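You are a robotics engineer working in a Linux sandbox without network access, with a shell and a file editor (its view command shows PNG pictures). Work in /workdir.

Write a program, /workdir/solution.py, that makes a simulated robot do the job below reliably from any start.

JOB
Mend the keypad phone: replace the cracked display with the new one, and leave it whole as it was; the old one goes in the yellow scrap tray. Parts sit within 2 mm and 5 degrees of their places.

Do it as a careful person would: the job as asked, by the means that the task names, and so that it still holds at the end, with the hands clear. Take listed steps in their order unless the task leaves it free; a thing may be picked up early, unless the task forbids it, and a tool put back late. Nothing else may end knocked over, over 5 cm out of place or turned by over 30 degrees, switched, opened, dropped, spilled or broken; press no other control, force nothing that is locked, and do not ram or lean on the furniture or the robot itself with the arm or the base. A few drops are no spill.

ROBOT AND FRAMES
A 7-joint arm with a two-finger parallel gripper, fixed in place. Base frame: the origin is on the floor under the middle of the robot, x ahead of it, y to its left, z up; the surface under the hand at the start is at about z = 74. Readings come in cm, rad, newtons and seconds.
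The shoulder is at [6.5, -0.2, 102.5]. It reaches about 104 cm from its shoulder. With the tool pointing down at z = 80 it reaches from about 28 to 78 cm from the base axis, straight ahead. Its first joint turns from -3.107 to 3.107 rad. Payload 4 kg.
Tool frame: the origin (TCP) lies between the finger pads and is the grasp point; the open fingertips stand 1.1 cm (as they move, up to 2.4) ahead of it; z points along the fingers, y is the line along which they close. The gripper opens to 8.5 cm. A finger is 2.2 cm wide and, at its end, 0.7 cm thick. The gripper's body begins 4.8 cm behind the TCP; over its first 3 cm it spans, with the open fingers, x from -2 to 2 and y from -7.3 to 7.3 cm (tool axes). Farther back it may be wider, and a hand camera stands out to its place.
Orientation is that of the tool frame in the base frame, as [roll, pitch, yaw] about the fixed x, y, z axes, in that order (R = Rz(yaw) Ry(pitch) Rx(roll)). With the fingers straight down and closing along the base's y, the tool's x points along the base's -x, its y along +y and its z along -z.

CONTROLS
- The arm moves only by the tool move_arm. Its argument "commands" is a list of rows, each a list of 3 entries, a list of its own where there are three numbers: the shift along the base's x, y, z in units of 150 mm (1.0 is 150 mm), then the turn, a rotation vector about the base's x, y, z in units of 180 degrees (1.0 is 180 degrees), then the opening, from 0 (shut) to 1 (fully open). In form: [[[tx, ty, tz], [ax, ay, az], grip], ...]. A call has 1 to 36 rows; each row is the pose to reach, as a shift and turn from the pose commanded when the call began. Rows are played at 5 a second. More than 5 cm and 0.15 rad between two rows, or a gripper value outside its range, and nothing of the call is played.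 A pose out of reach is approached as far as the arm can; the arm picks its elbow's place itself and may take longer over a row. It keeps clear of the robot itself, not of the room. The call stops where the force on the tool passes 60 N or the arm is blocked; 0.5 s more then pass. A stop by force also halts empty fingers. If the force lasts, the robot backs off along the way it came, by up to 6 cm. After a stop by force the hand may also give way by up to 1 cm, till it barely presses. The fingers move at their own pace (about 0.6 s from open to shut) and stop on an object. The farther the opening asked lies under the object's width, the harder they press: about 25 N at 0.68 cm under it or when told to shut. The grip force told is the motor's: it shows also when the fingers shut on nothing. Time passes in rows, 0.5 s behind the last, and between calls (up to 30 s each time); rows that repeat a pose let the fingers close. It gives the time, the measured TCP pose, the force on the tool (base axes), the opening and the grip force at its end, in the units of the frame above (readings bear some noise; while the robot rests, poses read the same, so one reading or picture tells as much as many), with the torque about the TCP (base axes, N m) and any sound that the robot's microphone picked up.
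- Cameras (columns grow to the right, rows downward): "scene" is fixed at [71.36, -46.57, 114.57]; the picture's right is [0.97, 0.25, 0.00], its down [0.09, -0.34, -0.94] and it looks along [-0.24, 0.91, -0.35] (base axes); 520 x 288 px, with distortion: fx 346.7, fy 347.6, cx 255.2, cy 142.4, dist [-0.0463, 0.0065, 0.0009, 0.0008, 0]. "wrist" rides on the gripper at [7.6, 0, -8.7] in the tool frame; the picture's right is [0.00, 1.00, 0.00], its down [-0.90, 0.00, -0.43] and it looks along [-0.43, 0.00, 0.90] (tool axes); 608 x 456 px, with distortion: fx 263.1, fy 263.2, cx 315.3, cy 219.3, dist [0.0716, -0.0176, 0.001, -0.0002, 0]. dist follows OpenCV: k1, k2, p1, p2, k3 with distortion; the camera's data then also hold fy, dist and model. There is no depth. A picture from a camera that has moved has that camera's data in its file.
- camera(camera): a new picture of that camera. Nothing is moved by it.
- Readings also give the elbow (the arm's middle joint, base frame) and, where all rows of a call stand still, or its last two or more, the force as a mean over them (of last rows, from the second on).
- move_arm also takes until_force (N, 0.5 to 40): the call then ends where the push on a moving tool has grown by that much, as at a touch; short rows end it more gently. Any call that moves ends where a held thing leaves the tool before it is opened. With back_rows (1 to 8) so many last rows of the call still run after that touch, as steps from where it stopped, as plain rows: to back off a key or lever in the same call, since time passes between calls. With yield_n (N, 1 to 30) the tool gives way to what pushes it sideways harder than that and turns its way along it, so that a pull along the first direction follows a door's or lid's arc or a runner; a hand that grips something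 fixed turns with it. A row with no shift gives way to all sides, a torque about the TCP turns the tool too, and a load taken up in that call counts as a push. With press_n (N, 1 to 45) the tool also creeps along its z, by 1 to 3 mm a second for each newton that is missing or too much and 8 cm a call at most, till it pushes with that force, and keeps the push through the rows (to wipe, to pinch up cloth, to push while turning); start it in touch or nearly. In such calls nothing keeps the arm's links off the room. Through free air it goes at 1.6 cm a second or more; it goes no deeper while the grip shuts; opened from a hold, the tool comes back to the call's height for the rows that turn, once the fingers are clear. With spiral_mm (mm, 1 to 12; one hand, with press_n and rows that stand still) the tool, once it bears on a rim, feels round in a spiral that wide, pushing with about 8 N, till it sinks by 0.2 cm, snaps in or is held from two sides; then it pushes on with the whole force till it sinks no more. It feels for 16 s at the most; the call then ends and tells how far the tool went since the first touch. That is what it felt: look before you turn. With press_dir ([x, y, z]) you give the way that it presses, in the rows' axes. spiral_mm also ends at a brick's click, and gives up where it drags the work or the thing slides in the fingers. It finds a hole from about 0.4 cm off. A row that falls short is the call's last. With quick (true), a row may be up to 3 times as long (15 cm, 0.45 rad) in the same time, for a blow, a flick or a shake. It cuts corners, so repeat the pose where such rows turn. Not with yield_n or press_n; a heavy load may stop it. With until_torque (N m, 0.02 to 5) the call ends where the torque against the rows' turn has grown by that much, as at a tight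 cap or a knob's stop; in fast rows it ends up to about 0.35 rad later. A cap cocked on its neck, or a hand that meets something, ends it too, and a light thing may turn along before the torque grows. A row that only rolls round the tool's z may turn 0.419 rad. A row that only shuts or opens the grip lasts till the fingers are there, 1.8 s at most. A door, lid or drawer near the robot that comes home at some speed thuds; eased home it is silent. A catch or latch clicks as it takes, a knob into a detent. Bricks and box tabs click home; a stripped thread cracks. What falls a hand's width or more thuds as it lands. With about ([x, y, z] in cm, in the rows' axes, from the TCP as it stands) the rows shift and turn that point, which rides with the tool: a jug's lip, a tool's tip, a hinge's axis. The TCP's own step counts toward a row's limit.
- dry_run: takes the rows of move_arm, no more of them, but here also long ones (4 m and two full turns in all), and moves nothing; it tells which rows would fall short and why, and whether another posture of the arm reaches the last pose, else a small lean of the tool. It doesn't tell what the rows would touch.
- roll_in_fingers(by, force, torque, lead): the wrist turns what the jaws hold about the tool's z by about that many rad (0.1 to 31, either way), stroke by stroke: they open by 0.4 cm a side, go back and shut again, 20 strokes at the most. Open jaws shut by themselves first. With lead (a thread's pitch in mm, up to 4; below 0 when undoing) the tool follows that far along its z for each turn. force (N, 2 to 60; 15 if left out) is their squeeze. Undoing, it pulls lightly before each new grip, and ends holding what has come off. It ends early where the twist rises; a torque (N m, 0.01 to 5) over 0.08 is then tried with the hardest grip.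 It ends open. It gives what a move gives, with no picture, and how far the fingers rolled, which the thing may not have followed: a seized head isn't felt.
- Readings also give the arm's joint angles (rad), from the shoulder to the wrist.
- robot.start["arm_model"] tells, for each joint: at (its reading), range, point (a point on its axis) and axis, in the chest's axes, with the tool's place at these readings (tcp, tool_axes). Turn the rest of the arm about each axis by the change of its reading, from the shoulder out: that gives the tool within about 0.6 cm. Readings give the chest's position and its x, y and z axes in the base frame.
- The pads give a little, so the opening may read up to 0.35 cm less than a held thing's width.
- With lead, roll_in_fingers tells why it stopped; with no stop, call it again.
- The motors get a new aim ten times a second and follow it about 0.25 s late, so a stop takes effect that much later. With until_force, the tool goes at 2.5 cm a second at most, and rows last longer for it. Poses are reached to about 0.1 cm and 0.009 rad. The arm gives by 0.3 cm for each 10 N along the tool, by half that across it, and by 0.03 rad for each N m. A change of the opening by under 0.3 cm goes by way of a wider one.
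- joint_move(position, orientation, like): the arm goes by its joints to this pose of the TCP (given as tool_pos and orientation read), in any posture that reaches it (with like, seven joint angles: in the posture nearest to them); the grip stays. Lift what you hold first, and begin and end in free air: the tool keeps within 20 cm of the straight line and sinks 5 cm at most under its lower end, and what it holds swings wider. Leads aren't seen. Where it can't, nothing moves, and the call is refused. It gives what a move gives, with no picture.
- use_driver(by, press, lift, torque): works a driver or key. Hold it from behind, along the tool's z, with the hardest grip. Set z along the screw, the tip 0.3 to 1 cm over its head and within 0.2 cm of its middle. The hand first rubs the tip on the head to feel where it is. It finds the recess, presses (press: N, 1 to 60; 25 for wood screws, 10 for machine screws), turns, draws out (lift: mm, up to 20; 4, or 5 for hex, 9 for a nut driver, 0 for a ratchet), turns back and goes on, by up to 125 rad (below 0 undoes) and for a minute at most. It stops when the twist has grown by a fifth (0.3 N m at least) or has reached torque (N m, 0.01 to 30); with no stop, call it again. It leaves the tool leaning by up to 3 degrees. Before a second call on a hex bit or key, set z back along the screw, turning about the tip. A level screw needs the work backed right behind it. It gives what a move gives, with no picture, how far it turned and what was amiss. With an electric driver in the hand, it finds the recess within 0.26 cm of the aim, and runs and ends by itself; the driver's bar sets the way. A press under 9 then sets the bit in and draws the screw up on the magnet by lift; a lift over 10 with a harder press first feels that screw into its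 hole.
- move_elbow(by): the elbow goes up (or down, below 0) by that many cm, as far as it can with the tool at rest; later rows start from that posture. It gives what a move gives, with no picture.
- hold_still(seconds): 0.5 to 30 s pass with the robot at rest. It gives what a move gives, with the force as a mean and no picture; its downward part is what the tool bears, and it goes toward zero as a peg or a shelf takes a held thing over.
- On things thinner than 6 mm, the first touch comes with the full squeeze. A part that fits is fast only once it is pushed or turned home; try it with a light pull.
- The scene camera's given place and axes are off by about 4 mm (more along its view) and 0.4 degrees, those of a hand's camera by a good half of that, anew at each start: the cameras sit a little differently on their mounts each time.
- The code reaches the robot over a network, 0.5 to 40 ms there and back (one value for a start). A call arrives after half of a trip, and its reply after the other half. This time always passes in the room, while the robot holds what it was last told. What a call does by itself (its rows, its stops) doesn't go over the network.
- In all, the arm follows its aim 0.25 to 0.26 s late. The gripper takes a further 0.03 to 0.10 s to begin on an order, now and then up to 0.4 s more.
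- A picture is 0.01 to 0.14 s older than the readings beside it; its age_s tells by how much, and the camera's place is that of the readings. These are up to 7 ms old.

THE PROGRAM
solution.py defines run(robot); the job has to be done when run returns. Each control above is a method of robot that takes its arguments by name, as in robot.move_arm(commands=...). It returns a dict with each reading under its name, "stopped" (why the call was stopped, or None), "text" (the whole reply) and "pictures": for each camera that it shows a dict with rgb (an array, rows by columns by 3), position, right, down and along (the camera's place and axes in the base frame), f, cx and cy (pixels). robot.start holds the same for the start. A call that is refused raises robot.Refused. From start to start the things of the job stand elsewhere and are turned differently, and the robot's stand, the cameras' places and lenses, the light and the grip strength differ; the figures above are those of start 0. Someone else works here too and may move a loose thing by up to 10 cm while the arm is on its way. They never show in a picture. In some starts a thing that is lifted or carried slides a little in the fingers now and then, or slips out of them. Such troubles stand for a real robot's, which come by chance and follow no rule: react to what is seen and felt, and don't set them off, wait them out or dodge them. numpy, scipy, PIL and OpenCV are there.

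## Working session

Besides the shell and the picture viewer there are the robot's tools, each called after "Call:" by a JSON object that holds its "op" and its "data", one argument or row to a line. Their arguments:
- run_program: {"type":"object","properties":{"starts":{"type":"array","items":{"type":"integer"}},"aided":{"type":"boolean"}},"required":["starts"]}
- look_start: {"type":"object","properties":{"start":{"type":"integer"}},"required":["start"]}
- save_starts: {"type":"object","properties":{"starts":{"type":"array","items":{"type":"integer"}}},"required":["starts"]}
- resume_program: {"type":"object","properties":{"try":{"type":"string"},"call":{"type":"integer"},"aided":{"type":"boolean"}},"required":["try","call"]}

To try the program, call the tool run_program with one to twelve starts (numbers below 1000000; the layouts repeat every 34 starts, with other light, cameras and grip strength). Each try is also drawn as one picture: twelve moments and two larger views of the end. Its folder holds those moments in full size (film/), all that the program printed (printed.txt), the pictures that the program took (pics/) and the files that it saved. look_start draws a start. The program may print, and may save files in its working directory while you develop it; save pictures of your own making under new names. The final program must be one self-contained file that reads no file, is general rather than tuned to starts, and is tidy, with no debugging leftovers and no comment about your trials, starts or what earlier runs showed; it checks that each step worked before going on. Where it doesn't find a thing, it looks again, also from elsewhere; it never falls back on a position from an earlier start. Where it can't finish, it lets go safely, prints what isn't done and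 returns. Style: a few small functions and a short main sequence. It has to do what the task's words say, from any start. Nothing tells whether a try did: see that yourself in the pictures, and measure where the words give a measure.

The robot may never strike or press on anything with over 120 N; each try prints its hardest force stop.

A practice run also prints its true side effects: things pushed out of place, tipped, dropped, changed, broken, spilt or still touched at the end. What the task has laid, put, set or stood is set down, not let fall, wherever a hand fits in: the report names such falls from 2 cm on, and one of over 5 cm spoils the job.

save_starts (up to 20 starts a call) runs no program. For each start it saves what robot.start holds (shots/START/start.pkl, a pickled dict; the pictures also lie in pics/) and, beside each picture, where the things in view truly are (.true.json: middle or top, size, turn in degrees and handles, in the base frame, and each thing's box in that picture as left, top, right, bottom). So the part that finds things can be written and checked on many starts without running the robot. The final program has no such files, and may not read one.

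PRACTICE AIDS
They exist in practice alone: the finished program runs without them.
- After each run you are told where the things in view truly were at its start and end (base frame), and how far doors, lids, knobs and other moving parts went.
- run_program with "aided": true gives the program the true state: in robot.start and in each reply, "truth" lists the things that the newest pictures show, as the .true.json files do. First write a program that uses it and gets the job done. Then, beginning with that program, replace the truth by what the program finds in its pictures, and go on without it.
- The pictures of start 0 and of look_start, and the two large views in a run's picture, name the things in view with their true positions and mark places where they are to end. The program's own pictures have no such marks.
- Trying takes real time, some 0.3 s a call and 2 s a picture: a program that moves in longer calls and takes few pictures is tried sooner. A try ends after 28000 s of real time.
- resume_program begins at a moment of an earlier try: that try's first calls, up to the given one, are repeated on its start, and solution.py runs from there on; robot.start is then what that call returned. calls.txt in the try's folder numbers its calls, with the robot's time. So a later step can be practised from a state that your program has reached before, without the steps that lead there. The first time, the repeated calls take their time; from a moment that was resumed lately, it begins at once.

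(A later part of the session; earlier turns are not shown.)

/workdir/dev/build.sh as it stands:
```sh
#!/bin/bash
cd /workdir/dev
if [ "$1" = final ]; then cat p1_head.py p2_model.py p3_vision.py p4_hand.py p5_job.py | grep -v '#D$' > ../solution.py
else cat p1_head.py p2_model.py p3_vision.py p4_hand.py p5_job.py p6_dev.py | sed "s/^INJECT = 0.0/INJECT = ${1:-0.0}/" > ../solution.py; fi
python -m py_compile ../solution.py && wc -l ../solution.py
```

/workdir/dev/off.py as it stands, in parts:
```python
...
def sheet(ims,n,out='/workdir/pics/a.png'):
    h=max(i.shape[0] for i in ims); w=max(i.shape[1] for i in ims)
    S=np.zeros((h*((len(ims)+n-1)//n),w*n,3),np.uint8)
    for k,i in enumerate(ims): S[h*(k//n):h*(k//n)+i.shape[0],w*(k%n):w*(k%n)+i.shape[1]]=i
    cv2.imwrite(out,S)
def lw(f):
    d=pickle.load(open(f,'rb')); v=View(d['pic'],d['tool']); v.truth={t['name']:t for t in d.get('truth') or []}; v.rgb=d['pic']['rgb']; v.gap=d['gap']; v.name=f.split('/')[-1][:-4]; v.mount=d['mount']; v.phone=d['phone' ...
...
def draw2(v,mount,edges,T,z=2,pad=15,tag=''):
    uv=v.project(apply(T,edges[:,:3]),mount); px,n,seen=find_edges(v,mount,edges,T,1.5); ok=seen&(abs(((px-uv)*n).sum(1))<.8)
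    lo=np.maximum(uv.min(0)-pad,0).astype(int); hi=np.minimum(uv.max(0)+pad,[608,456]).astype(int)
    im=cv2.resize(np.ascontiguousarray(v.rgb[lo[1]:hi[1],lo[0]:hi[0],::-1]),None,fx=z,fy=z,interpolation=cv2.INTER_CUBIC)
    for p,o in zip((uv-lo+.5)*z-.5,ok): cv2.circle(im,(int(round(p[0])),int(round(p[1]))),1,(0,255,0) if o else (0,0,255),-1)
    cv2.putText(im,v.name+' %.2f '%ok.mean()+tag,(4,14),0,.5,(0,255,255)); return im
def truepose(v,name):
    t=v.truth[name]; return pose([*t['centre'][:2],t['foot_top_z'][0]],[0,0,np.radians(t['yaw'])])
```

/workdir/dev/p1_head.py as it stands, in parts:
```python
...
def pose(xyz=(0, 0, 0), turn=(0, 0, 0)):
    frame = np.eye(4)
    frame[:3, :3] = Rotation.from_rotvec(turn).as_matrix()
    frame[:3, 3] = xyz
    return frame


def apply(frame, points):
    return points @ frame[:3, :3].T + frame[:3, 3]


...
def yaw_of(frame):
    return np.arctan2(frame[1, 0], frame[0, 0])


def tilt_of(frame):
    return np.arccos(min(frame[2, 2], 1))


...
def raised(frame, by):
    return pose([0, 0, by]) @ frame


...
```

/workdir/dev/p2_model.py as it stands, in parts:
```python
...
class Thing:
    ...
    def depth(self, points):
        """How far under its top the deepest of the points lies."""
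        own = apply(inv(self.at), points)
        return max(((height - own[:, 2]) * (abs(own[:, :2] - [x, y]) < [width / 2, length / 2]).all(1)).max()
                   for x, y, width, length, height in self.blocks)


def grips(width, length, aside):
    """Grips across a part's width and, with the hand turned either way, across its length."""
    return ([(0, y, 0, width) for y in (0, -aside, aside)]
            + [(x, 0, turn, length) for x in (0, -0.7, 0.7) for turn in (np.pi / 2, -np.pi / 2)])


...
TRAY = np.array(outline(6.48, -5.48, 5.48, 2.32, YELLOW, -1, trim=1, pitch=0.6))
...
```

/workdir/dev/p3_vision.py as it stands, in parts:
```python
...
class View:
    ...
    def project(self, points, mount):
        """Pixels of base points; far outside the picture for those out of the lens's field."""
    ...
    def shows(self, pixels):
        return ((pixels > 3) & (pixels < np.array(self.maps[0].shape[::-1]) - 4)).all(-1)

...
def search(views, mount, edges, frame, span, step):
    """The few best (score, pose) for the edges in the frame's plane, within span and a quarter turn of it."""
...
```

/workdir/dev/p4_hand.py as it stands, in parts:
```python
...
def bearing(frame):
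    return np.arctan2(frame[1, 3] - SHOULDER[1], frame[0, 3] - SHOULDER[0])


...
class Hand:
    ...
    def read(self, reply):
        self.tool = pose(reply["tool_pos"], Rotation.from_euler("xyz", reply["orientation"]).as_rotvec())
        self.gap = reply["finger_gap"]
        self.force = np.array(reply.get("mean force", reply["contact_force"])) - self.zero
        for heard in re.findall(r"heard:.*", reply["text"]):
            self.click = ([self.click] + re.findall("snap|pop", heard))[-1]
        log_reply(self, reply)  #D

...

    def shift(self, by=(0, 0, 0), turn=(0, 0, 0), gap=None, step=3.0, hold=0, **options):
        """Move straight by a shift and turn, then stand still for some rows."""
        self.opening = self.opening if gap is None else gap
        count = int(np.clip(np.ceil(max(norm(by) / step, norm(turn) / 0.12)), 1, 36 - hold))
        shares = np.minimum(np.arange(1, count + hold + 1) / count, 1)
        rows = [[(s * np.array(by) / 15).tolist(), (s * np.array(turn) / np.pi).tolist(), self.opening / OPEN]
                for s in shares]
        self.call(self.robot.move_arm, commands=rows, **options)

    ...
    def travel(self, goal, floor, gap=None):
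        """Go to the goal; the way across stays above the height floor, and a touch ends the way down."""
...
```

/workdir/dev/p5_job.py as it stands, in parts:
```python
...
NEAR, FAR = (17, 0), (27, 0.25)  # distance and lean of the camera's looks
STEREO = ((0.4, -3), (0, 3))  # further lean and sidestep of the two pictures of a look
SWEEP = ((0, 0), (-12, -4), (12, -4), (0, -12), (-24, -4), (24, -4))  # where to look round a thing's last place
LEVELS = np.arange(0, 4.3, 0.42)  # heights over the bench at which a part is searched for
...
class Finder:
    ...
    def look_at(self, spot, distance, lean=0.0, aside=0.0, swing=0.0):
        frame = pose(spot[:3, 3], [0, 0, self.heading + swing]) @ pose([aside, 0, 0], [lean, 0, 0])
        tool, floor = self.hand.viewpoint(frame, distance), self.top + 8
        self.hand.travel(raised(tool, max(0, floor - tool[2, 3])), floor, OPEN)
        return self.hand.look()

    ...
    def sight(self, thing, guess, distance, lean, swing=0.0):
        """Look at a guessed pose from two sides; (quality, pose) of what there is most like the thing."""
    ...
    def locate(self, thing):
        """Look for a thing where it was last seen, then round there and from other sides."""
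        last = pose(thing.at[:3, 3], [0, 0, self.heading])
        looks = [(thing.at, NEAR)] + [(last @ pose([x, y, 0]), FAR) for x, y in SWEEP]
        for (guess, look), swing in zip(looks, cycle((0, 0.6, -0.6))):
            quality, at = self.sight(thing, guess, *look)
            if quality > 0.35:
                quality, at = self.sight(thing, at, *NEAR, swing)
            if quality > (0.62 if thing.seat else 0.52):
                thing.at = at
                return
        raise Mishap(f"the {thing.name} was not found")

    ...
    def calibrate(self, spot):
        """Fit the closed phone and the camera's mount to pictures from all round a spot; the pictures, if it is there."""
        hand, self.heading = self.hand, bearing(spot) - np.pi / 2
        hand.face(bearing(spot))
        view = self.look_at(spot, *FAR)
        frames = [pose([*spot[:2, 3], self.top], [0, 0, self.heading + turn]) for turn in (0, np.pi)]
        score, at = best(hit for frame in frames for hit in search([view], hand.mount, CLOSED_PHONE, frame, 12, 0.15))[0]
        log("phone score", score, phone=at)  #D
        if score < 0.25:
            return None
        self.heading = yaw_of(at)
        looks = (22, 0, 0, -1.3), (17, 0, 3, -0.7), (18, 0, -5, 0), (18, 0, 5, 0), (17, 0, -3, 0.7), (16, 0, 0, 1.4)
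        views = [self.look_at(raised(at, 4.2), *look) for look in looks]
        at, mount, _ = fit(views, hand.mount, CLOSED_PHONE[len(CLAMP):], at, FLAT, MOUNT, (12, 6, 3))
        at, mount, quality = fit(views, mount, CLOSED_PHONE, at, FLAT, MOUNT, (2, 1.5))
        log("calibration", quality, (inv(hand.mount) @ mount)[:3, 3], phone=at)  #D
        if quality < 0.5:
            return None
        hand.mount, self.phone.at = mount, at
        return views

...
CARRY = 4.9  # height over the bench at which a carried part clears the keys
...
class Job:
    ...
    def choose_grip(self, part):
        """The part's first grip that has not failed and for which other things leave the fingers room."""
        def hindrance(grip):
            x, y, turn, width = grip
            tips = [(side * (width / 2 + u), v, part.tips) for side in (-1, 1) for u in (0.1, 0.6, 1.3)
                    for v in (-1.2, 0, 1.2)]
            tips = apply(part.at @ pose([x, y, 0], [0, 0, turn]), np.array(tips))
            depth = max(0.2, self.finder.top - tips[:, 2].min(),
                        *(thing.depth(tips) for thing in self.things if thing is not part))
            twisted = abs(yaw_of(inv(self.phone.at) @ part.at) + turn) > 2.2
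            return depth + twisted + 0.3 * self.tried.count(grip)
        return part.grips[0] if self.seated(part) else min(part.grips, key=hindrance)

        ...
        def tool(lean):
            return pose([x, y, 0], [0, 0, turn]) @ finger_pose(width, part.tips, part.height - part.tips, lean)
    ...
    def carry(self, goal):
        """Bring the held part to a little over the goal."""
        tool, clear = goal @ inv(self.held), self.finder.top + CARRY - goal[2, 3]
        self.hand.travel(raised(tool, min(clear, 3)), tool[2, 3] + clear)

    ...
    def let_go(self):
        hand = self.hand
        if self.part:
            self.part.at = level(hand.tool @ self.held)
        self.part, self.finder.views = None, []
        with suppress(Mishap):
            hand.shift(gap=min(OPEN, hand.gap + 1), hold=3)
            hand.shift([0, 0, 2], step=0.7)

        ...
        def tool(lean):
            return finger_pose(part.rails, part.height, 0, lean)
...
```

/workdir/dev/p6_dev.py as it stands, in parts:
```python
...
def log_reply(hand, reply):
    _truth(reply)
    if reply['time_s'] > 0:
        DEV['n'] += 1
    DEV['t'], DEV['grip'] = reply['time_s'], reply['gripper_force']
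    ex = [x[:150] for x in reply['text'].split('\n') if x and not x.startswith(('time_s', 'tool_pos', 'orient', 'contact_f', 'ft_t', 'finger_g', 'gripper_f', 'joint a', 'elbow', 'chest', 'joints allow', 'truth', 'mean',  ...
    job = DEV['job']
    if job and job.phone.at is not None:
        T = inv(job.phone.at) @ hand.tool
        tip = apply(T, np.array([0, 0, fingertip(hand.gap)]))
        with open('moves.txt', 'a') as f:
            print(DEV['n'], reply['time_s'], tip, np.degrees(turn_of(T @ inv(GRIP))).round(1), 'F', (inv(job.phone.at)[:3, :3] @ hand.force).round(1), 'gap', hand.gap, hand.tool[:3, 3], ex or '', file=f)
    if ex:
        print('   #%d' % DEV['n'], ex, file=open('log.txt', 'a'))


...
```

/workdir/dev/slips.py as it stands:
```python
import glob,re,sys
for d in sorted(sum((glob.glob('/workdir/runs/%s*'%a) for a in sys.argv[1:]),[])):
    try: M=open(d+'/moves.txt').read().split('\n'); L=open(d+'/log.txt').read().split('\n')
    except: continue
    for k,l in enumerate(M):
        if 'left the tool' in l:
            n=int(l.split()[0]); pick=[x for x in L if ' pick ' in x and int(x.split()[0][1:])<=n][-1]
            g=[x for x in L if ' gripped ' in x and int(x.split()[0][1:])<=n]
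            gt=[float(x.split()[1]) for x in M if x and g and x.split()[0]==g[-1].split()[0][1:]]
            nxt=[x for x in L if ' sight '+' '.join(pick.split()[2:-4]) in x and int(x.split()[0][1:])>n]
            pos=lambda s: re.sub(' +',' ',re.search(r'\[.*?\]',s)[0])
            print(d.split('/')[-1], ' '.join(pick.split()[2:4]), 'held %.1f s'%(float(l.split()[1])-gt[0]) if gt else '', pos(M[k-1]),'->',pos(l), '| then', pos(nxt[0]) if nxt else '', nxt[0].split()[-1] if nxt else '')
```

View /workdir/pics/a.png

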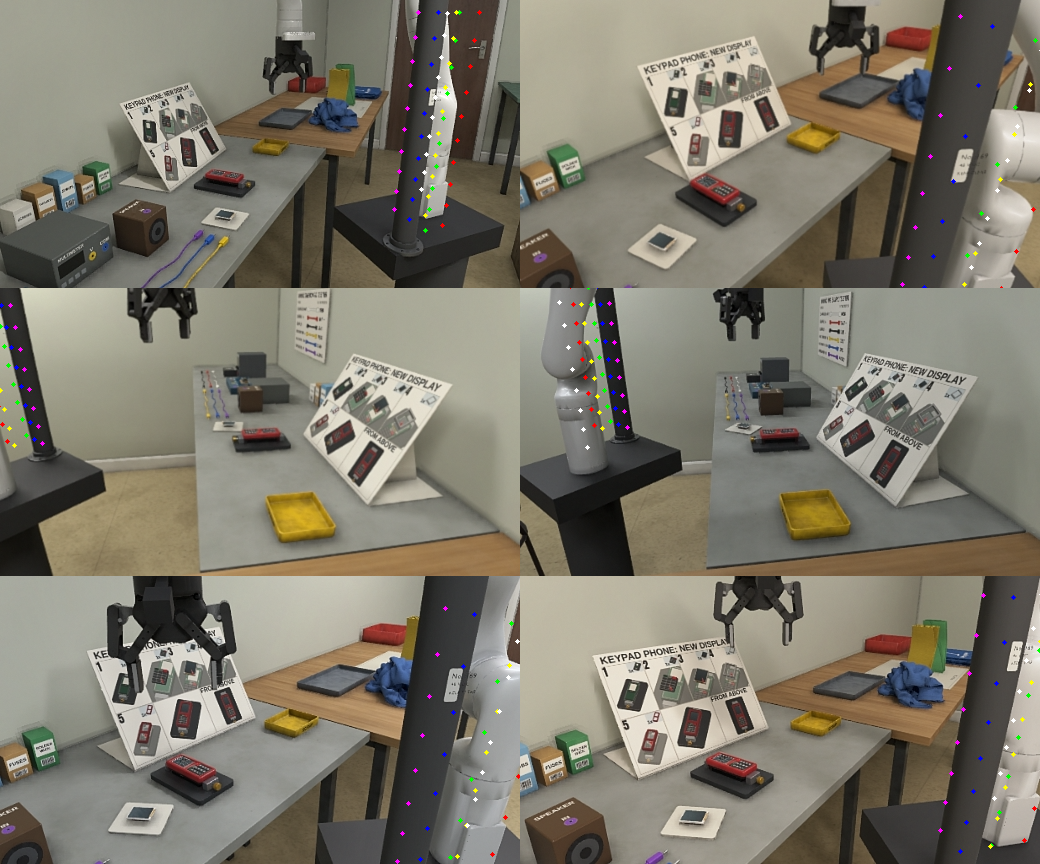

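```bash
cd /workdir/dev; python - <<'EOF'
def sub(f, a, b, n=1):
    s=open(f).read(); assert s.count(a)>=1, (f,a); open(f,'w').write(s.replace(a,b,n))
f='p5_job.py'
sub(f,'''        frame = pose(spot[:3, 3], [0, 0, self.heading + swing]) @''','''        """A picture of a spot; the hand leans back toward the shoulder, or by swing aside of it."""
        frame = pose(spot[:3, 3], [0, 0, bearing(spot) - np.pi / 2 + swing]) @''')
sub(f,'SWEEP = ((0, 0), (-12, -4), (12, -4), (0, -12), (-24, -4), (24, -4))','SWEEP = ((0, 0), (0, -10), (12, -4), (-10, -4), (0, 6))')
sub(f,'''        for (guess, look), swing in zip(looks, cycle((0, 0.6, -0.6))):
            quality, at = self.sight(thing, guess, *look)
            if quality > 0.35:
                quality, at = self.sight(thing, at, *NEAR, swing)
            if quality > (0.62 if thing.seat else 0.52):
                thing.at = at
                return
''','''        for (guess, look), swing in zip(looks, cycle((0, 0.6, -0.4))):
            with suppress(Mishap):
                quality, at = self.sight(thing, guess, *look)
                if quality > 0.35:
                    quality, at = self.sight(thing, at, *NEAR, swing)
                if quality > (0.62 if thing.seat else 0.52):
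                    thing.at = at
                    return
''')
sub(f,'''        hand, self.heading = self.hand, bearing(spot) - np.pi / 2
''','''        hand = self.hand
''')
sub(f,'[0, 0, self.heading + turn]) for turn in (0, np.pi)]','[0, 0, bearing(spot) + turn]) for turn in (-np.pi / 2, np.pi / 2)]')
sub(f,'''            return None
        self.heading = yaw_of(at)
''','''            return None
''')
sub(f,'hand.mount, self.phone.at = mount, at','hand.mount, self.phone.at, self.heading = mount, at, yaw_of(at)')
s=open(f).read()
a=s.index('        def hindrance(grip):'); b=s.index('        return part.grips[0] if self.seated')
s=s[:a]+'''        def sunk(grip, out):
            x, y, turn, width = grip
            tips = np.array([(side * (width / 2 + out), along, part.tips) for side in (-1, 1) for along in (-1.2, 0, 1.2)])
            tips = apply(part.at @ pose([x, y, 0], [0, 0, turn]), tips)
            return max(0.2, self.finder.top - tips[:, 2].min(),
                       *(thing.depth(tips) for thing in self.things if thing is not part))

        def hindrance(grip):
            twisted = abs(yaw_of(inv(self.phone.at) @ part.at) + grip[2]) > 2.2
            return np.mean([sunk(grip, out) for out in (0.1, 0.6, 1.2, 1.7)]) + twisted + 0.3 * self.tried.count(grip)
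'''+s[b:]
open(f,'w').write(s)
sub(f,'''        tool, clear = goal @ inv(self.held), self.finder.top + CARRY - goal[2, 3]
        self.hand.travel(raised(tool, min(clear, 3)), tool[2, 3] + clear)''','''        tool, clear = goal @ inv(self.held), self.finder.top + CARRY - goal[2, 3]
        self.hand.travel(raised(tool, min(clear, 3)), tool[2, 3] + clear + 4 * tilt_of(self.hand.tool @ self.held) // 0.5 * 0.5)''')
sub(f,' // 0.5 * 0.5)',')')
sub('p4_hand.py','step=3.0, hold=0','step=4.0, hold=0')
sub('p6_dev.py',"'gap', hand.gap, hand.tool[:3, 3], ex","'gap', hand.gap, hand.tool[:3, 3], 'elbow', reply['elbow'], 'j7', reply['joint angles'][6], ex")
EOF
grep -n "clear + 4" p5_job.py; bash build.sh 0
```

```text
231:        self.hand.travel(raised(tool, min(clear, 3)), tool[2, 3] + clear + 4 * tilt_of(self.hand.tool @ self.held))
925 ../solution.py
```

Call:
{"op": "run_program", "data": {
  "starts": [56,57,58,59,60,61,62,63,64,65,66,67],
  "aided": true
}}

```text
start 56: the program ran to its end; ended at 403 s after 337 calls; force stops 0; side effects: none; picture: runs/020_start56/film.png
truly, at the start (base frame, cm): new display middle [28.9, 74.9, 75.5], turned -10.0 degrees; phone keypad middle [34.8, 54.6, 78.1], turned -45.0 degrees; red front shell middle [36.8, 56.6, 77.9], turned -45.0 degrees; cracked display middle [38.5, 58.3, 78.0], turned -45.0 degrees; scrap top [64.3, 29.0, 74.4], turned -45.0 degrees; yellow scrap tray middle [64.3, 29.0, 75.2], turned -45.0 degrees
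truly, at the end (base frame, cm): new display middle [38.5, 58.2, 78.0], turned -45.0 degrees; phone keypad middle [34.8, 54.6, 78.1], turned -45.0 degrees; display retainer middle [38.5, 58.3, 77.9], turned -45.0 degrees; red front shell middle [36.8, 56.6, 77.9], turned -45.0 degrees; cracked display middle [64.3, 29.0, 74.6], turned -45.0 degrees; scrap top [64.3, 29.0, 74.4], turned -45.0 degrees; clamped keypad phone middle [36.7, 56.5, 76.0], turned -45.0 degrees; display rest middle [28.9, 74.9, 74.6], turned -10.0 degrees; repair leaflet middle [67.8, 60.5, 87.3], turned -48.0 degrees; purple test plug middle [11.9, 70.5, 74.5], turned 45.0 degrees; blue test plug middle [9.0, 68.5, 74.6], turned 45.0 degrees; yellow test plug middle [6.8, 65.7, 74.6], turned 45.0 degrees; test speaker middle [13.4, 83.4, 78.5], turned -45.0 degrees; stock carton of wick middle [48.7, 93.4, 78.2], turned -47.0 degrees; yellow scrap tray middle [64.3, 29.0, 75.2], turned -45.0 degrees; stock carton of fuses middle [44.0, 98.1, 77.3], turned -41.0 degrees
The phone is mended.

start 57: the program ran to its end; ended at 428 s after 355 calls; force stops 0; side effects: none; picture: runs/020_start57/film.png
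truly, at the start (base frame, cm): new display middle [36.5, 52.7, 75.5], turned -39.0 degrees; phone keypad middle [48.9, 47.5, 78.1], turned -45.0 degrees; red front shell middle [50.9, 49.5, 77.9], turned -45.0 degrees; cracked display middle [52.6, 51.2, 78.0], turned -45.0 degrees; scrap top [78.5, 21.9, 74.4], turned -45.0 degrees; yellow test plug middle [21.0, 58.6, 74.6], turned 45.0 degrees; blue test plug middle [23.1, 61.5, 74.6], turned 45.0 degrees; display rest middle [36.5, 52.7, 74.6], turned -39.0 degrees; purple test plug middle [26.1, 63.4, 74.5], turned 45.0 degrees; test speaker middle [27.6, 76.4, 78.5], turned -45.0 degrees
truly, at the end (base frame, cm): new display middle [52.6, 51.2, 78.0], turned -45.0 degrees; phone keypad middle [48.9, 47.5, 78.1], turned -45.0 degrees; display retainer middle [52.6, 51.2, 77.9], turned -45.0 degrees; red front shell middle [50.9, 49.5, 77.9], turned -45.0 degrees; cracked display middle [78.5, 22.0, 74.6], turned -45.0 degrees; scrap top [78.5, 21.9, 74.4], turned -45.0 degrees; clamped keypad phone middle [50.8, 49.4, 76.0], turned -45.0 degrees; display rest middle [36.5, 52.7, 74.6], turned -39.0 degrees; repair leaflet middle [74.8, 60.4, 87.3], turned -42.0 degrees; purple test plug middle [26.1, 63.4, 74.5], turned 45.0 degrees; blue test plug middle [23.1, 61.5, 74.6], turned 45.0 degrees; yellow test plug middle [21.0, 58.6, 74.6], turned 45.0 degrees; test speaker middle [27.6, 76.4, 78.5], turned -45.0 degrees; yellow scrap tray middle [78.5, 21.9, 75.2], turned -45.0 degrees
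The phone is mended.

start 58: the program ran to its end; ended at 475 s after 399 calls; force stops 0; side effects: none; picture: runs/020_start58/film.png
truly, at the start (base frame, cm): new display middle [21.6, 53.4, 75.5], turned -37.0 degrees; phone keypad middle [34.8, 47.5, 78.1], turned -45.0 degrees; display retainer middle [38.5, 51.2, 77.9], turned -45.0 degrees; red front shell middle [36.8, 49.5, 77.9], turned -45.0 degrees; cracked display middle [38.5, 51.2, 78.0], turned -45.0 degrees; scrap top [64.3, 21.9, 74.4], turned -45.0 degrees; yellow scrap tray middle [64.3, 21.9, 75.2], turned -45.0 degrees
truly, at the end (base frame, cm): new display middle [36.5, 54.6, 78.0], turned -46.0 degrees; phone keypad middle [32.7, 50.9, 78.1], turned -46.0 degrees; red front shell middle [34.8, 52.9, 77.9], turned -46.0 degrees; cracked display middle [64.2, 21.7, 74.6], turned -45.0 degrees; scrap top [64.3, 21.9, 74.4], turned -45.0 degrees; clamped keypad phone middle [34.7, 52.8, 76.0], turned -46.0 degrees; display rest middle [21.6, 53.4, 74.6], turned -37.0 degrees; purple test plug middle [11.9, 63.4, 74.5], turned 45.0 degrees; repair leaflet middle [65.6, 58.4, 87.3], turned -45.0 degrees; blue test plug middle [9.0, 61.4, 74.6], turned 45.0 degrees; yellow test plug middle [6.8, 58.6, 74.6], turned 45.0 degrees; test speaker middle [13.4, 76.4, 78.5], turned -45.0 degrees; stock carton of wick middle [48.7, 86.3, 78.2], turned -47.0 degrees; stock carton of fuses middle [44.0, 91.0, 77.3], turned -41.0 degrees
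The phone is mended.

start 59: the program ran to its end; ended at 425 s after 353 calls; force stops 0; side effects: none; picture: runs/020_start59/film.png
truly, at the start (base frame, cm): new display middle [21.7, 65.8, 75.5], turned -76.0 degrees; phone keypad middle [27.7, 47.5, 78.1], turned -45.0 degrees; red front shell middle [29.7, 49.5, 77.9], turned -45.0 degrees; cracked display middle [31.4, 51.2, 78.0], turned -45.0 degrees; scrap top [57.3, 21.9, 74.4], turned -45.0 degrees; clamped keypad phone middle [29.6, 49.4, 76.0], turned -45.0 degrees; display rest middle [21.7, 65.8, 74.6], turned -76.0 degrees; repair leaflet middle [58.8, 54.7, 87.3], turned -40.0 degrees
truly, at the end (base frame, cm): new display middle [31.4, 51.2, 78.0], turned -45.0 degrees; phone keypad middle [27.7, 47.5, 78.1], turned -45.0 degrees; display retainer middle [31.4, 51.2, 77.9], turned -45.0 degrees; red front shell middle [29.7, 49.5, 77.9], turned -45.0 degrees; cracked display middle [57.0, 21.8, 74.6], turned -45.0 degrees; scrap top [57.3, 21.9, 74.4], turned -45.0 degrees; clamped keypad phone middle [29.6, 49.4, 76.0], turned -45.0 degrees; display rest middle [21.7, 65.8, 74.6], turned -76.0 degrees; repair leaflet middle [58.8, 54.7, 87.3], turned -40.0 degrees; purple test plug middle [4.9, 63.4, 74.5], turned 45.0 degrees; blue test plug middle [1.9, 61.4, 74.6], turned 45.0 degrees; yellow test plug middle [-0.2, 58.6, 74.6], turned 45.0 degrees; test speaker middle [6.3, 76.4, 78.5], turned -45.0 degrees; yellow scrap tray middle [57.3, 21.9, 75.2], turned -45.0 degrees
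The phone is mended.

start 60: the program ran to its end; ended at 451 s after 381 calls; force stops 0; side effects: none; picture: runs/020_start60/film.png
truly, at the start (base frame, cm): new display middle [32.9, 61.7, 75.5], turned -80.0 degrees; phone keypad middle [38.3, 44.0, 78.1], turned -45.0 degrees; display retainer middle [42.0, 47.7, 77.9], turned -45.0 degrees; red front shell middle [40.3, 46.0, 77.9], turned -45.0 degrees; cracked display middle [42.0, 47.7, 78.0], turned -45.0 degrees; scrap top [67.9, 18.4, 74.4], turned -45.0 degrees; yellow scrap tray middle [67.9, 18.4, 75.2], turned -45.0 degrees; clamped keypad phone middle [40.2, 45.9, 76.0], turned -45.0 degrees
truly, at the end (base frame, cm): new display middle [42.0, 47.7, 78.0], turned -45.0 degrees; phone keypad middle [38.3, 44.0, 78.1], turned -45.0 degrees; red front shell middle [40.3, 46.0, 77.9], turned -45.0 degrees; cracked display middle [68.2, 18.4, 74.6], turned -45.0 degrees; scrap top [67.9, 18.4, 74.4], turned -45.0 degrees; clamped keypad phone middle [40.2, 45.9, 76.0], turned -45.0 degrees; display rest middle [32.9, 61.7, 74.6], turned -80.0 degrees; repair leaflet middle [67.5, 54.4, 87.3], turned -45.0 degrees; purple test plug middle [15.5, 59.9, 74.5], turned 45.0 degrees; blue test plug middle [12.5, 57.9, 74.6], turned 45.0 degrees; yellow test plug middle [10.4, 55.1, 74.6], turned 45.0 degrees; test speaker middle [17.0, 72.8, 78.5], turned -45.0 degrees; stock carton of wick middle [52.2, 82.8, 78.2], turned -47.0 degrees; yellow scrap tray middle [67.9, 18.4, 75.2], turned -45.0 degrees; stock carton of fuses middle [47.6, 87.5, 77.3], turned -41.0 degrees
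Mishap: the hand was stopped in row 3: the held thing left the tool
The phone is mended.

start 61: the program ran to its end; ended at 409 s after 343 calls; force stops 0; side effects: none; picture: runs/020_start61/film.png
truly, at the start (base frame, cm): new display middle [31.9, 64.6, 75.5], turned -46.0 degrees; phone keypad middle [38.3, 51.1, 78.1], turned -45.0 degrees; red front shell middle [40.3, 53.0, 77.9], turned -45.0 degrees; cracked display middle [42.0, 54.7, 78.0], turned -45.0 degrees; scrap top [67.9, 25.5, 74.4], turned -45.0 degrees; yellow scrap tray middle [67.9, 25.5, 75.2], turned -45.0 degrees; clamped keypad phone middle [40.2, 53.0, 76.0], turned -45.0 degrees
truly, at the end (base frame, cm): new display middle [42.0, 54.8, 78.0], turned -45.0 degrees; phone keypad middle [38.3, 51.1, 78.1], turned -45.0 degrees; red front shell middle [40.3, 53.0, 77.9], turned -45.0 degrees; cracked display middle [67.9, 25.3, 74.6], turned -45.0 degrees; scrap top [67.9, 25.5, 74.4], turned -45.0 degrees; clamped keypad phone middle [40.2, 53.0, 76.0], turned -45.0 degrees; display rest middle [31.9, 64.6, 74.6], turned -46.0 degrees; repair leaflet middle [63.2, 59.5, 87.3], turned -43.0 degrees; purple test plug middle [15.5, 67.0, 74.5], turned 45.0 degrees; blue test plug middle [12.5, 65.0, 74.6], turned 45.0 degrees; yellow test plug middle [10.4, 62.2, 74.6], turned 45.0 degrees; test speaker middle [17.0, 79.9, 78.5], turned -45.0 degrees; stock carton of wick middle [52.2, 89.9, 78.2], turned -47.0 degrees; yellow scrap tray middle [67.9, 25.5, 75.2], turned -45.0 degrees; stock carton of fuses middle [47.6, 94.5, 77.3], turned -41.0 degrees
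The phone is mended.

start 62: the program ran to its end; ended at 390 s after 328 calls; force stops 0; side effects: none; picture: runs/020_start62/film.png
truly, at the start (base frame, cm): new display middle [34.9, 54.8, 75.5], turned -41.0 degrees; phone keypad middle [45.4, 44.0, 78.1], turned -45.0 degrees; red front shell middle [47.4, 46.0, 77.9], turned -45.0 degrees; cracked display middle [49.1, 47.7, 78.0], turned -45.0 degrees; scrap top [74.9, 18.4, 74.4], turned -45.0 degrees; yellow test plug middle [17.5, 55.1, 74.6], turned 45.0 degrees; blue test plug middle [19.6, 57.9, 74.6], turned 45.0 degrees
truly, at the end (base frame, cm): new display middle [49.1, 47.7, 78.0], turned -45.0 degrees; phone keypad middle [45.4, 44.0, 78.1], turned -45.0 degrees; display retainer middle [49.1, 47.7, 77.9], turned -45.0 degrees; red front shell middle [47.4, 46.0, 77.9], turned -45.0 degrees; cracked display middle [75.1, 18.3, 74.6], turned -45.0 degrees; scrap top [75.0, 18.4, 74.4], turned -45.0 degrees; clamped keypad phone middle [47.3, 45.9, 76.0], turned -45.0 degrees; display rest middle [34.9, 54.8, 74.6], turned -41.0 degrees; repair leaflet middle [74.4, 51.7, 87.3], turned -39.0 degrees; purple test plug middle [22.5, 59.9, 74.5], turned 45.0 degrees; blue test plug middle [19.6, 57.9, 74.6], turned 45.0 degrees; yellow test plug middle [17.5, 55.1, 74.6], turned 45.0 degrees; test speaker middle [24.0, 72.8, 78.5], turned -45.0 degrees; stock carton of wick middle [59.3, 82.8, 78.2], turned -47.0 degrees; yellow scrap tray middle [75.0, 18.4, 75.2], turned -45.0 degrees; stock carton of fuses middle [54.6, 87.5, 77.3], turned -41.0 degrees
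The phone is mended.

start 63: the program ran to its end; ended at 416 s after 350 calls; force stops 0; side effects: none; picture: runs/020_start63/film.png
truly, at the start (base frame, cm): new display middle [18.1, 57.4, 75.5], turned -23.0 degrees; phone keypad middle [27.7, 47.5, 78.1], turned -45.0 degrees; red front shell middle [29.7, 49.5, 77.9], turned -45.0 degrees; cracked display middle [31.4, 51.2, 78.0], turned -45.0 degrees; scrap top [57.3, 21.9, 74.4], turned -45.0 degrees; clamped keypad phone middle [29.6, 49.4, 76.0], turned -45.0 degrees; display rest middle [18.1, 57.4, 74.6], turned -23.0 degrees; repair leaflet middle [53.7, 60.1, 87.3], turned -41.0 degrees; yellow scrap tray middle [57.3, 21.9, 75.2], turned -45.0 degrees
truly, at the end (base frame, cm): new display middle [31.4, 51.2, 78.0], turned -45.0 degrees; phone keypad middle [27.7, 47.5, 78.1], turned -45.0 degrees; red front shell middle [29.7, 49.5, 77.9], turned -45.0 degrees; cracked display middle [57.3, 21.7, 74.6], turned -45.0 degrees; scrap top [57.3, 21.9, 74.4], turned -45.0 degrees; clamped keypad phone middle [29.6, 49.4, 76.0], turned -45.0 degrees; display rest middle [18.1, 57.4, 74.6], turned -23.0 degrees; repair leaflet middle [53.7, 60.1, 87.3], turned -41.0 degrees; purple test plug middle [4.9, 63.4, 74.5], turned 45.0 degrees; blue test plug middle [1.9, 61.4, 74.6], turned 45.0 degrees; yellow test plug middle [-0.2, 58.6, 74.6], turned 45.0 degrees; test speaker middle [6.4, 76.4, 78.5], turned -45.0 degrees; stock carton of wick middle [41.6, 86.3, 78.2], turned -47.0 degrees; yellow scrap tray middle [57.3, 21.9, 75.2], turned -45.0 degrees; stock carton of fuses middle [37.0, 91.0, 77.3], turned -41.0 degrees
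The phone is mended.

start 64: the program ran to its end; ended at 407 s after 342 calls; force stops 0; side effects: none; picture: runs/020_start64/film.png
truly, at the start (base frame, cm): new display middle [25.8, 55.8, 75.5], turned -36.0 degrees; phone keypad middle [34.8, 47.5, 78.1], turned -45.0 degrees; red front shell middle [36.8, 49.5, 77.9], turned -45.0 degrees; cracked display middle [38.5, 51.2, 78.0], turned -45.0 degrees; scrap top [64.3, 21.9, 74.4], turned -45.0 degrees; yellow test plug middle [6.8, 58.6, 74.6], turned 45.0 degrees; blue test plug middle [9.0, 61.4, 74.6], turned 45.0 degrees; purple test plug middle [11.9, 63.4, 74.5], turned 45.0 degrees; display rest middle [25.8, 55.8, 74.6], turned -36.0 degrees
truly, at the end (base frame, cm): new display middle [38.5, 51.2, 78.0], turned -45.0 degrees; phone keypad middle [34.8, 47.5, 78.1], turned -45.0 degrees; red front shell middle [36.8, 49.5, 77.9], turned -45.0 degrees; cracked display middle [64.5, 21.7, 74.6], turned -45.0 degrees; scrap top [64.4, 22.0, 74.4], turned -45.0 degrees; clamped keypad phone middle [36.7, 49.4, 76.0], turned -45.0 degrees; display rest middle [25.8, 55.8, 74.6], turned -36.0 degrees; repair leaflet middle [58.6, 59.3, 87.3], turned -46.0 degrees; purple test plug middle [11.9, 63.4, 74.5], turned 45.0 degrees; blue test plug middle [9.0, 61.4, 74.6], turned 45.0 degrees; yellow test plug middle [6.8, 58.6, 74.6], turned 45.0 degrees; test speaker middle [13.4, 76.4, 78.5], turned -45.0 degrees; yellow scrap tray middle [64.4, 22.0, 75.2], turned -45.0 degrees
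The phone is mended.

start 65: the program ran to its end; ended at 426 s after 358 calls; force stops 0; side effects: none; picture: runs/020_start65/film.png
truly, at the start (base frame, cm): new display middle [39.4, 76.1, 75.5], turned -56.0 degrees; phone keypad middle [41.9, 54.6, 78.1], turned -45.0 degrees; display retainer middle [45.5, 58.3, 77.9], turned -45.0 degrees; red front shell middle [43.8, 56.6, 77.9], turned -45.0 degrees; cracked display middle [45.5, 58.3, 78.0], turned -45.0 degrees; scrap top [71.4, 29.0, 74.4], turned -45.0 degrees; clamped keypad phone middle [43.8, 56.5, 76.0], turned -45.0 degrees; yellow scrap tray middle [71.4, 29.0, 75.2], turned -45.0 degrees
truly, at the end (base frame, cm): new display middle [45.5, 58.3, 78.0], turned -45.0 degrees; phone keypad middle [41.8, 54.6, 78.1], turned -45.0 degrees; red front shell middle [43.8, 56.6, 77.9], turned -45.0 degrees; cracked display middle [71.4, 28.9, 74.6], turned -45.0 degrees; scrap top [71.4, 29.0, 74.4], turned -45.0 degrees; clamped keypad phone middle [43.8, 56.5, 76.0], turned -45.0 degrees; repair leaflet middle [68.3, 60.6, 87.3], turned -44.0 degrees; display rest middle [39.4, 76.1, 74.6], turned -56.0 degrees; purple test plug middle [19.0, 70.5, 74.5], turned 45.0 degrees; blue test plug middle [16.0, 68.5, 74.6], turned 45.0 degrees; yellow test plug middle [13.9, 65.7, 74.6], turned 45.0 degrees; test speaker middle [20.5, 83.4, 78.5], turned -45.0 degrees; yellow scrap tray middle [71.4, 29.0, 75.2], turned -45.0 degrees
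The phone is mended.

start 66: the program ran to its end; ended at 440 s after 379 calls; force stops 0; side effects: none; picture: runs/020_start66/film.png
truly, at the start (base frame, cm): new display middle [26.0, 53.0, 75.5], turned -62.0 degrees; phone keypad middle [41.9, 47.5, 78.1], turned -45.0 degrees; red front shell middle [43.8, 49.5, 77.9], turned -45.0 degrees; cracked display middle [45.5, 51.2, 78.0], turned -45.0 degrees; scrap top [71.4, 21.9, 74.4], turned -45.0 degrees; yellow test plug middle [13.9, 58.6, 74.6], turned 45.0 degrees; blue test plug middle [16.0, 61.5, 74.6], turned 45.0 degrees; purple test plug middle [19.0, 63.4, 74.5], turned 45.0 degrees; display rest middle [26.0, 53.0, 74.6], turned -62.0 degrees; test speaker middle [20.5, 76.4, 78.5], turned -45.0 degrees
truly, at the end (base frame, cm): new display middle [45.5, 51.2, 78.0], turned -45.0 degrees; phone keypad middle [41.9, 47.5, 78.1], turned -45.0 degrees; display retainer middle [45.5, 51.2, 77.9], turned -45.0 degrees; red front shell middle [43.8, 49.5, 77.9], turned -45.0 degrees; clamped keypad phone middle [43.8, 49.4, 76.0], turned -45.0 degrees; display rest middle [26.0, 53.0, 74.6], turned -62.0 degrees; repair leaflet middle [68.7, 59.0, 87.3], turned -52.0 degrees; purple test plug middle [19.0, 63.4, 74.5], turned 45.0 degrees; blue test plug middle [16.0, 61.5, 74.6], turned 45.0 degrees; yellow test plug middle [13.9, 58.6, 74.6], turned 45.0 degrees; test speaker middle [20.5, 76.4, 78.5], turned -45.0 degrees; stock carton of wick middle [55.8, 86.3, 78.2], turned -47.0 degrees; yellow scrap tray middle [71.4, 21.9, 75.2], turned -45.0 degrees; stock carton of fuses middle [51.1, 91.0, 77.3], turned -41.0 degrees
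The phone is mended.

start 67: the program ran to its end; ended at 450 s after 374 calls; force stops 0; side effects: none; picture: runs/020_start67/film.png
truly, at the start (base frame, cm): new display middle [36.8, 53.3, 75.5], turned -37.0 degrees; phone keypad middle [38.3, 36.9, 78.1], turned -45.0 degrees; display retainer middle [42.0, 40.6, 77.9], turned -45.0 degrees; red front shell middle [40.3, 38.9, 77.9], turned -45.0 degrees; cracked display middle [42.0, 40.6, 78.0], turned -45.0 degrees; scrap top [67.9, 11.3, 74.4], turned -45.0 degrees; yellow scrap tray middle [67.9, 11.3, 75.2], turned -45.0 degrees; clamped keypad phone middle [40.2, 38.8, 76.0], turned -45.0 degrees; repair leaflet middle [65.3, 50.7, 87.3], turned -44.0 degrees
truly, at the end (base frame, cm): new display middle [42.0, 40.5, 78.0], turned -45.0 degrees; phone keypad middle [38.3, 36.9, 78.1], turned -45.0 degrees; display retainer middle [42.0, 40.6, 77.9], turned -45.0 degrees; red front shell middle [40.3, 38.9, 77.9], turned -45.0 degrees; cracked display middle [67.9, 10.8, 74.6], turned -45.0 degrees; scrap top [67.8, 11.4, 74.4], turned -45.0 degrees; clamped keypad phone middle [40.2, 38.8, 76.0], turned -45.0 degrees; display rest middle [36.8, 53.3, 74.6], turned -37.0 degrees; repair leaflet middle [65.3, 50.7, 87.3], turned -44.0 degrees; purple test plug middle [15.5, 52.8, 74.5], turned 45.0 degrees; blue test plug middle [12.5, 50.8, 74.6], turned 45.0 degrees; yellow test plug middle [10.4, 48.0, 74.6], turned 45.0 degrees; test speaker middle [17.0, 65.8, 78.5], turned -45.0 degrees; yellow scrap tray middle [67.8, 11.4, 75.2], turned -45.0 degrees
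The phone is mended.
```

```bash
cd /workdir; python dev/ev.py 020 | cut -c1-150 | head -90; python dev/slips.py 020; python - <<'EOF'
import glob,re,numpy as np
for d in sorted(glob.glob('/workdir/runs/020*')):
    E=np.array([[float(x) for x in m[1].split(',')]+[float(m[2])] for l in open(d+'/moves.txt') if (m:=re.search(r'elbow \[(.*?)\] j7 (\S+)',l))])
    s=np.array([6.3,0]); e=E[:,:2]-s; m=np.array([-5,16])-s
    t=np.clip((e@m)/(e*e).sum(1),0,1); print(d[-7:], 'mast %.1f'%np.linalg.norm(t[:,None]*e-m,axis=1).min(),'elbow z %.0f'%E[:,2].min(),'j7',E[:,3].min(),E[:,3].max())
EOF
```

```text
== 020_start56 The phone is mended. 338
   ppss {'score': '0.52', 'calibration': 0.85, 'stays': 0.63, 'top': '73.97', 'held': 0.77}
== 020_start57 The phone is mended. 356
   ppss {'score': '0.52', 'calibration': 0.87, 'stays': 0.52, 'top': '73.98', 'held': 0.79}
== 020_start58 The phone is mended. 400
   #301 MOVED new display [38.4, 51.2, 78.0] [36.5, 54.6, 78.0] -45.0 -46.0 0
   #301 MOVED phone keypad [34.8, 47.5, 78.1] [32.8, 51.0, 78.2] -45.0 -46.0 4
   #301 MOVED clamped keypad phone [36.7, 49.4, 76.0] [34.7, 52.8, 76.0] -45.0 -46.0 0
   #304 MOVED display retainer [38.5, 51.2, 77.9] [36.5, 54.5, 77.9] -45.0 -46.0 0
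  #304 HOME MOVED
   ppss {'score': '0.55', 'calibration': 0.83, 'stays': 0.11, 'top': '73.98', 'held': 0.89}
== 020_start59 The phone is mended. 354
   ppss {'score': '0.58', 'calibration': 0.85, 'stays': 0.59, 'top': '73.97', 'held': 0.9}
== 020_start60 The phone is mended. 382
  #351 MISHAP row 3: the held thing left the tool
   ppss {'score': '0.51', 'calibration': 0.86, 'stays': 0.62, 'top': '73.99', 'held': 0.79}
== 020_start61 The phone is mended. 344
   ppss {'score': '0.50', 'calibration': 0.84, 'stays': 0.5, 'top': '73.99', 'held': 0.84}
== 020_start62 The phone is mended. 329
   ppss {'score': '0.52', 'calibration': 0.84, 'stays': 0.48, 'top': '73.99', 'held': 0.77}
== 020_start63 The phone is mended. 351
   ppss {'score': '0.49', 'calibration': 0.82, 'stays': 0.51, 'top': '73.99', 'held': 0.77}
== 020_start64 The phone is mended. 343
  #223 lowered 0.01 [-1.27 -3.99 7.21] snap [-0.01 -0.01 -0.01]
   ppss {'score': '0.53', 'calibration': 0.85, 'stays': 0.59, 'top': '74.01', 'held': 0.91}
== 020_start65 The phone is mended. 359
   ppss {'score': '0.51', 'calibration': 0.86, 'stays': 0.54, 'top': '73.98', 'held': 0.77}
== 020_start66 The phone is mended. 380
  #127 sight scrap tray 17 4 0.53 rel [39.01 0.05 0. ] [0. 0. 0.] ERR [ 0.01 0.06 -0.01] yaw -0.0 tilt 0
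   ppss {'score': '0.50', 'calibration': 0.87, 'stays': 0.54, 'top': '73.99', 'held': 0.81}
== 020_start67 The phone is mended. 375
   ppss {'score': '0.51', 'calibration': 0.86, 'stays': 0.63, 'top': '73.98', 'held': 0.77}
020_start60 front shell held 65.7 s [-0.14 0.41 4.4 ] -> [-0. -0.01 4.58] | then [ 0. -0. 3.28] 0
start56 mast 14.9 elbow z 115 j7 -0.365 0.276
start57 mast 17.4 elbow z 114 j7 -0.206 0.51
start58 mast 14.5 elbow z 125 j7 -0.422 0.377
start59 mast 14.0 elbow z 120 j7 -1.063 0.311
start60 mast 15.5 elbow z 120 j7 -0.955 0.456
start61 mast 15.9 elbow z 117 j7 -0.431 0.358
start62 mast 17.1 elbow z 114 j7 -0.274 0.511
start63 mast 13.8 elbow z 127 j7 -0.496 0.295
start64 mast 15.2 elbow z 124 j7 -0.422 0.367
start65 mast 15.0 elbow z 113 j7 -0.752 0.806
start66 mast 15.4 elbow z 117 j7 -0.7 0.443
start67 mast 16.6 elbow z 124 j7 -0.368 0.567
```

```bash
cd /workdir; grep "tray\|cracked" runs/020_start66/log.txt | cut -c1-140; grep -h "sight scrap tray" runs/020*/log.txt | awk '{print $7}' | sort -n | tr '\n' ' '; cd dev; python - <<'EOF'
exec(open('/workdir/dev/off.py').read())
import glob
ims=[]
for f in sorted(glob.glob('/workdir/runs/020_start66/v*.pkl')):
    n=int(f[-7:-4])
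    if n in range(108,128) or n in range(160,185):
        v=lw(f)
        if 'yellow scrap tray' in v.truth:
            T=truepose(v,'yellow scrap tray')
            if v.shows(v.project(T[:3,3],v.mount)): ims.append(cv2.resize(draw2(v,v.mount,TRAY,T,z=1),(380,300)))
sheet(ims[:6],3)
EOF
```

```text
#127 sight scrap tray 17 4 0.53 rel [39.01  0.05  0.  ] [0. 0. 0.] ERR [ 0.01  0.06 -0.01] yaw -0.0 tilt 0
#133 sight scrap tray 17 1 0.88 rel [39.01  0.04  0.  ] [ 0.  0. -0.] ERR [ 0.01  0.06 -0.01] yaw -0.1 tilt 0
#139 sight cracked display 17 1 1.00 rel [-0.01  2.41  3.82] [0. 0. 0.] ERR [0.02 0.05 0.  ] yaw -0.0 tilt 0
#139 sight cracked display 17 1 1.00 rel [-0.01  2.41  3.82] [0. 0. 0.] ERR [0.02 0.05 0.  ] yaw -0.0 tilt 0
#139 pick cracked display lean 0.00 grip 0
#146 stays cracked display 1.00 rel [-0.01  2.42  3.82] [0. 0. 0.] ERR [0.02 0.06 0.  ] yaw -0.0 tilt 0
#154 stays scrap tray 0.64 rel [39.02  0.02  0.  ] [0.  0.  0.2] ERR [ 0.01  0.04 -0.01] yaw 0.2 tilt 0
#165 sight scrap tray 17 1 0.88 rel [39.01  0.04  0.  ] [0. 0. 0.] ERR [ 0.01  0.05 -0.01] yaw -0.0 tilt 0
#165 sight scrap tray 17 1 0.88 rel [39.01  0.04  0.  ] [0. 0. 0.] ERR [ 0.01  0.05 -0.01] yaw -0.0 tilt 0
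#165 sight cracked display 17 1 0.98 rel [38.95  0.13  0.34] [0.  0.  0.1] ERR [-0.05  0.   -0.08] yaw 0.1 tilt 0
#165 sight cracked display 17 1 0.98 rel [38.95  0.13  0.34] [0.  0.  0.1] ERR [-0.05  0.   -0.08] yaw 0.1 tilt 0
0.53 0.65 0.84 0.84 0.86 0.86 0.86 0.86 0.88 0.88 0.88 0.88 0.88 0.88 0.88 0.88 0.88 0.88 0.88 0.88 0.88 0.88 0.88 0.88 0.88 0.88 0.88 0.88 0.88 0.89 0.89 0.90 0.90 0.90 0.90 0.90 0.91 0.91 0.91 0.91 0.91 0.91 0.92 0.92 0.92 0.92 0.93 0.93 
```

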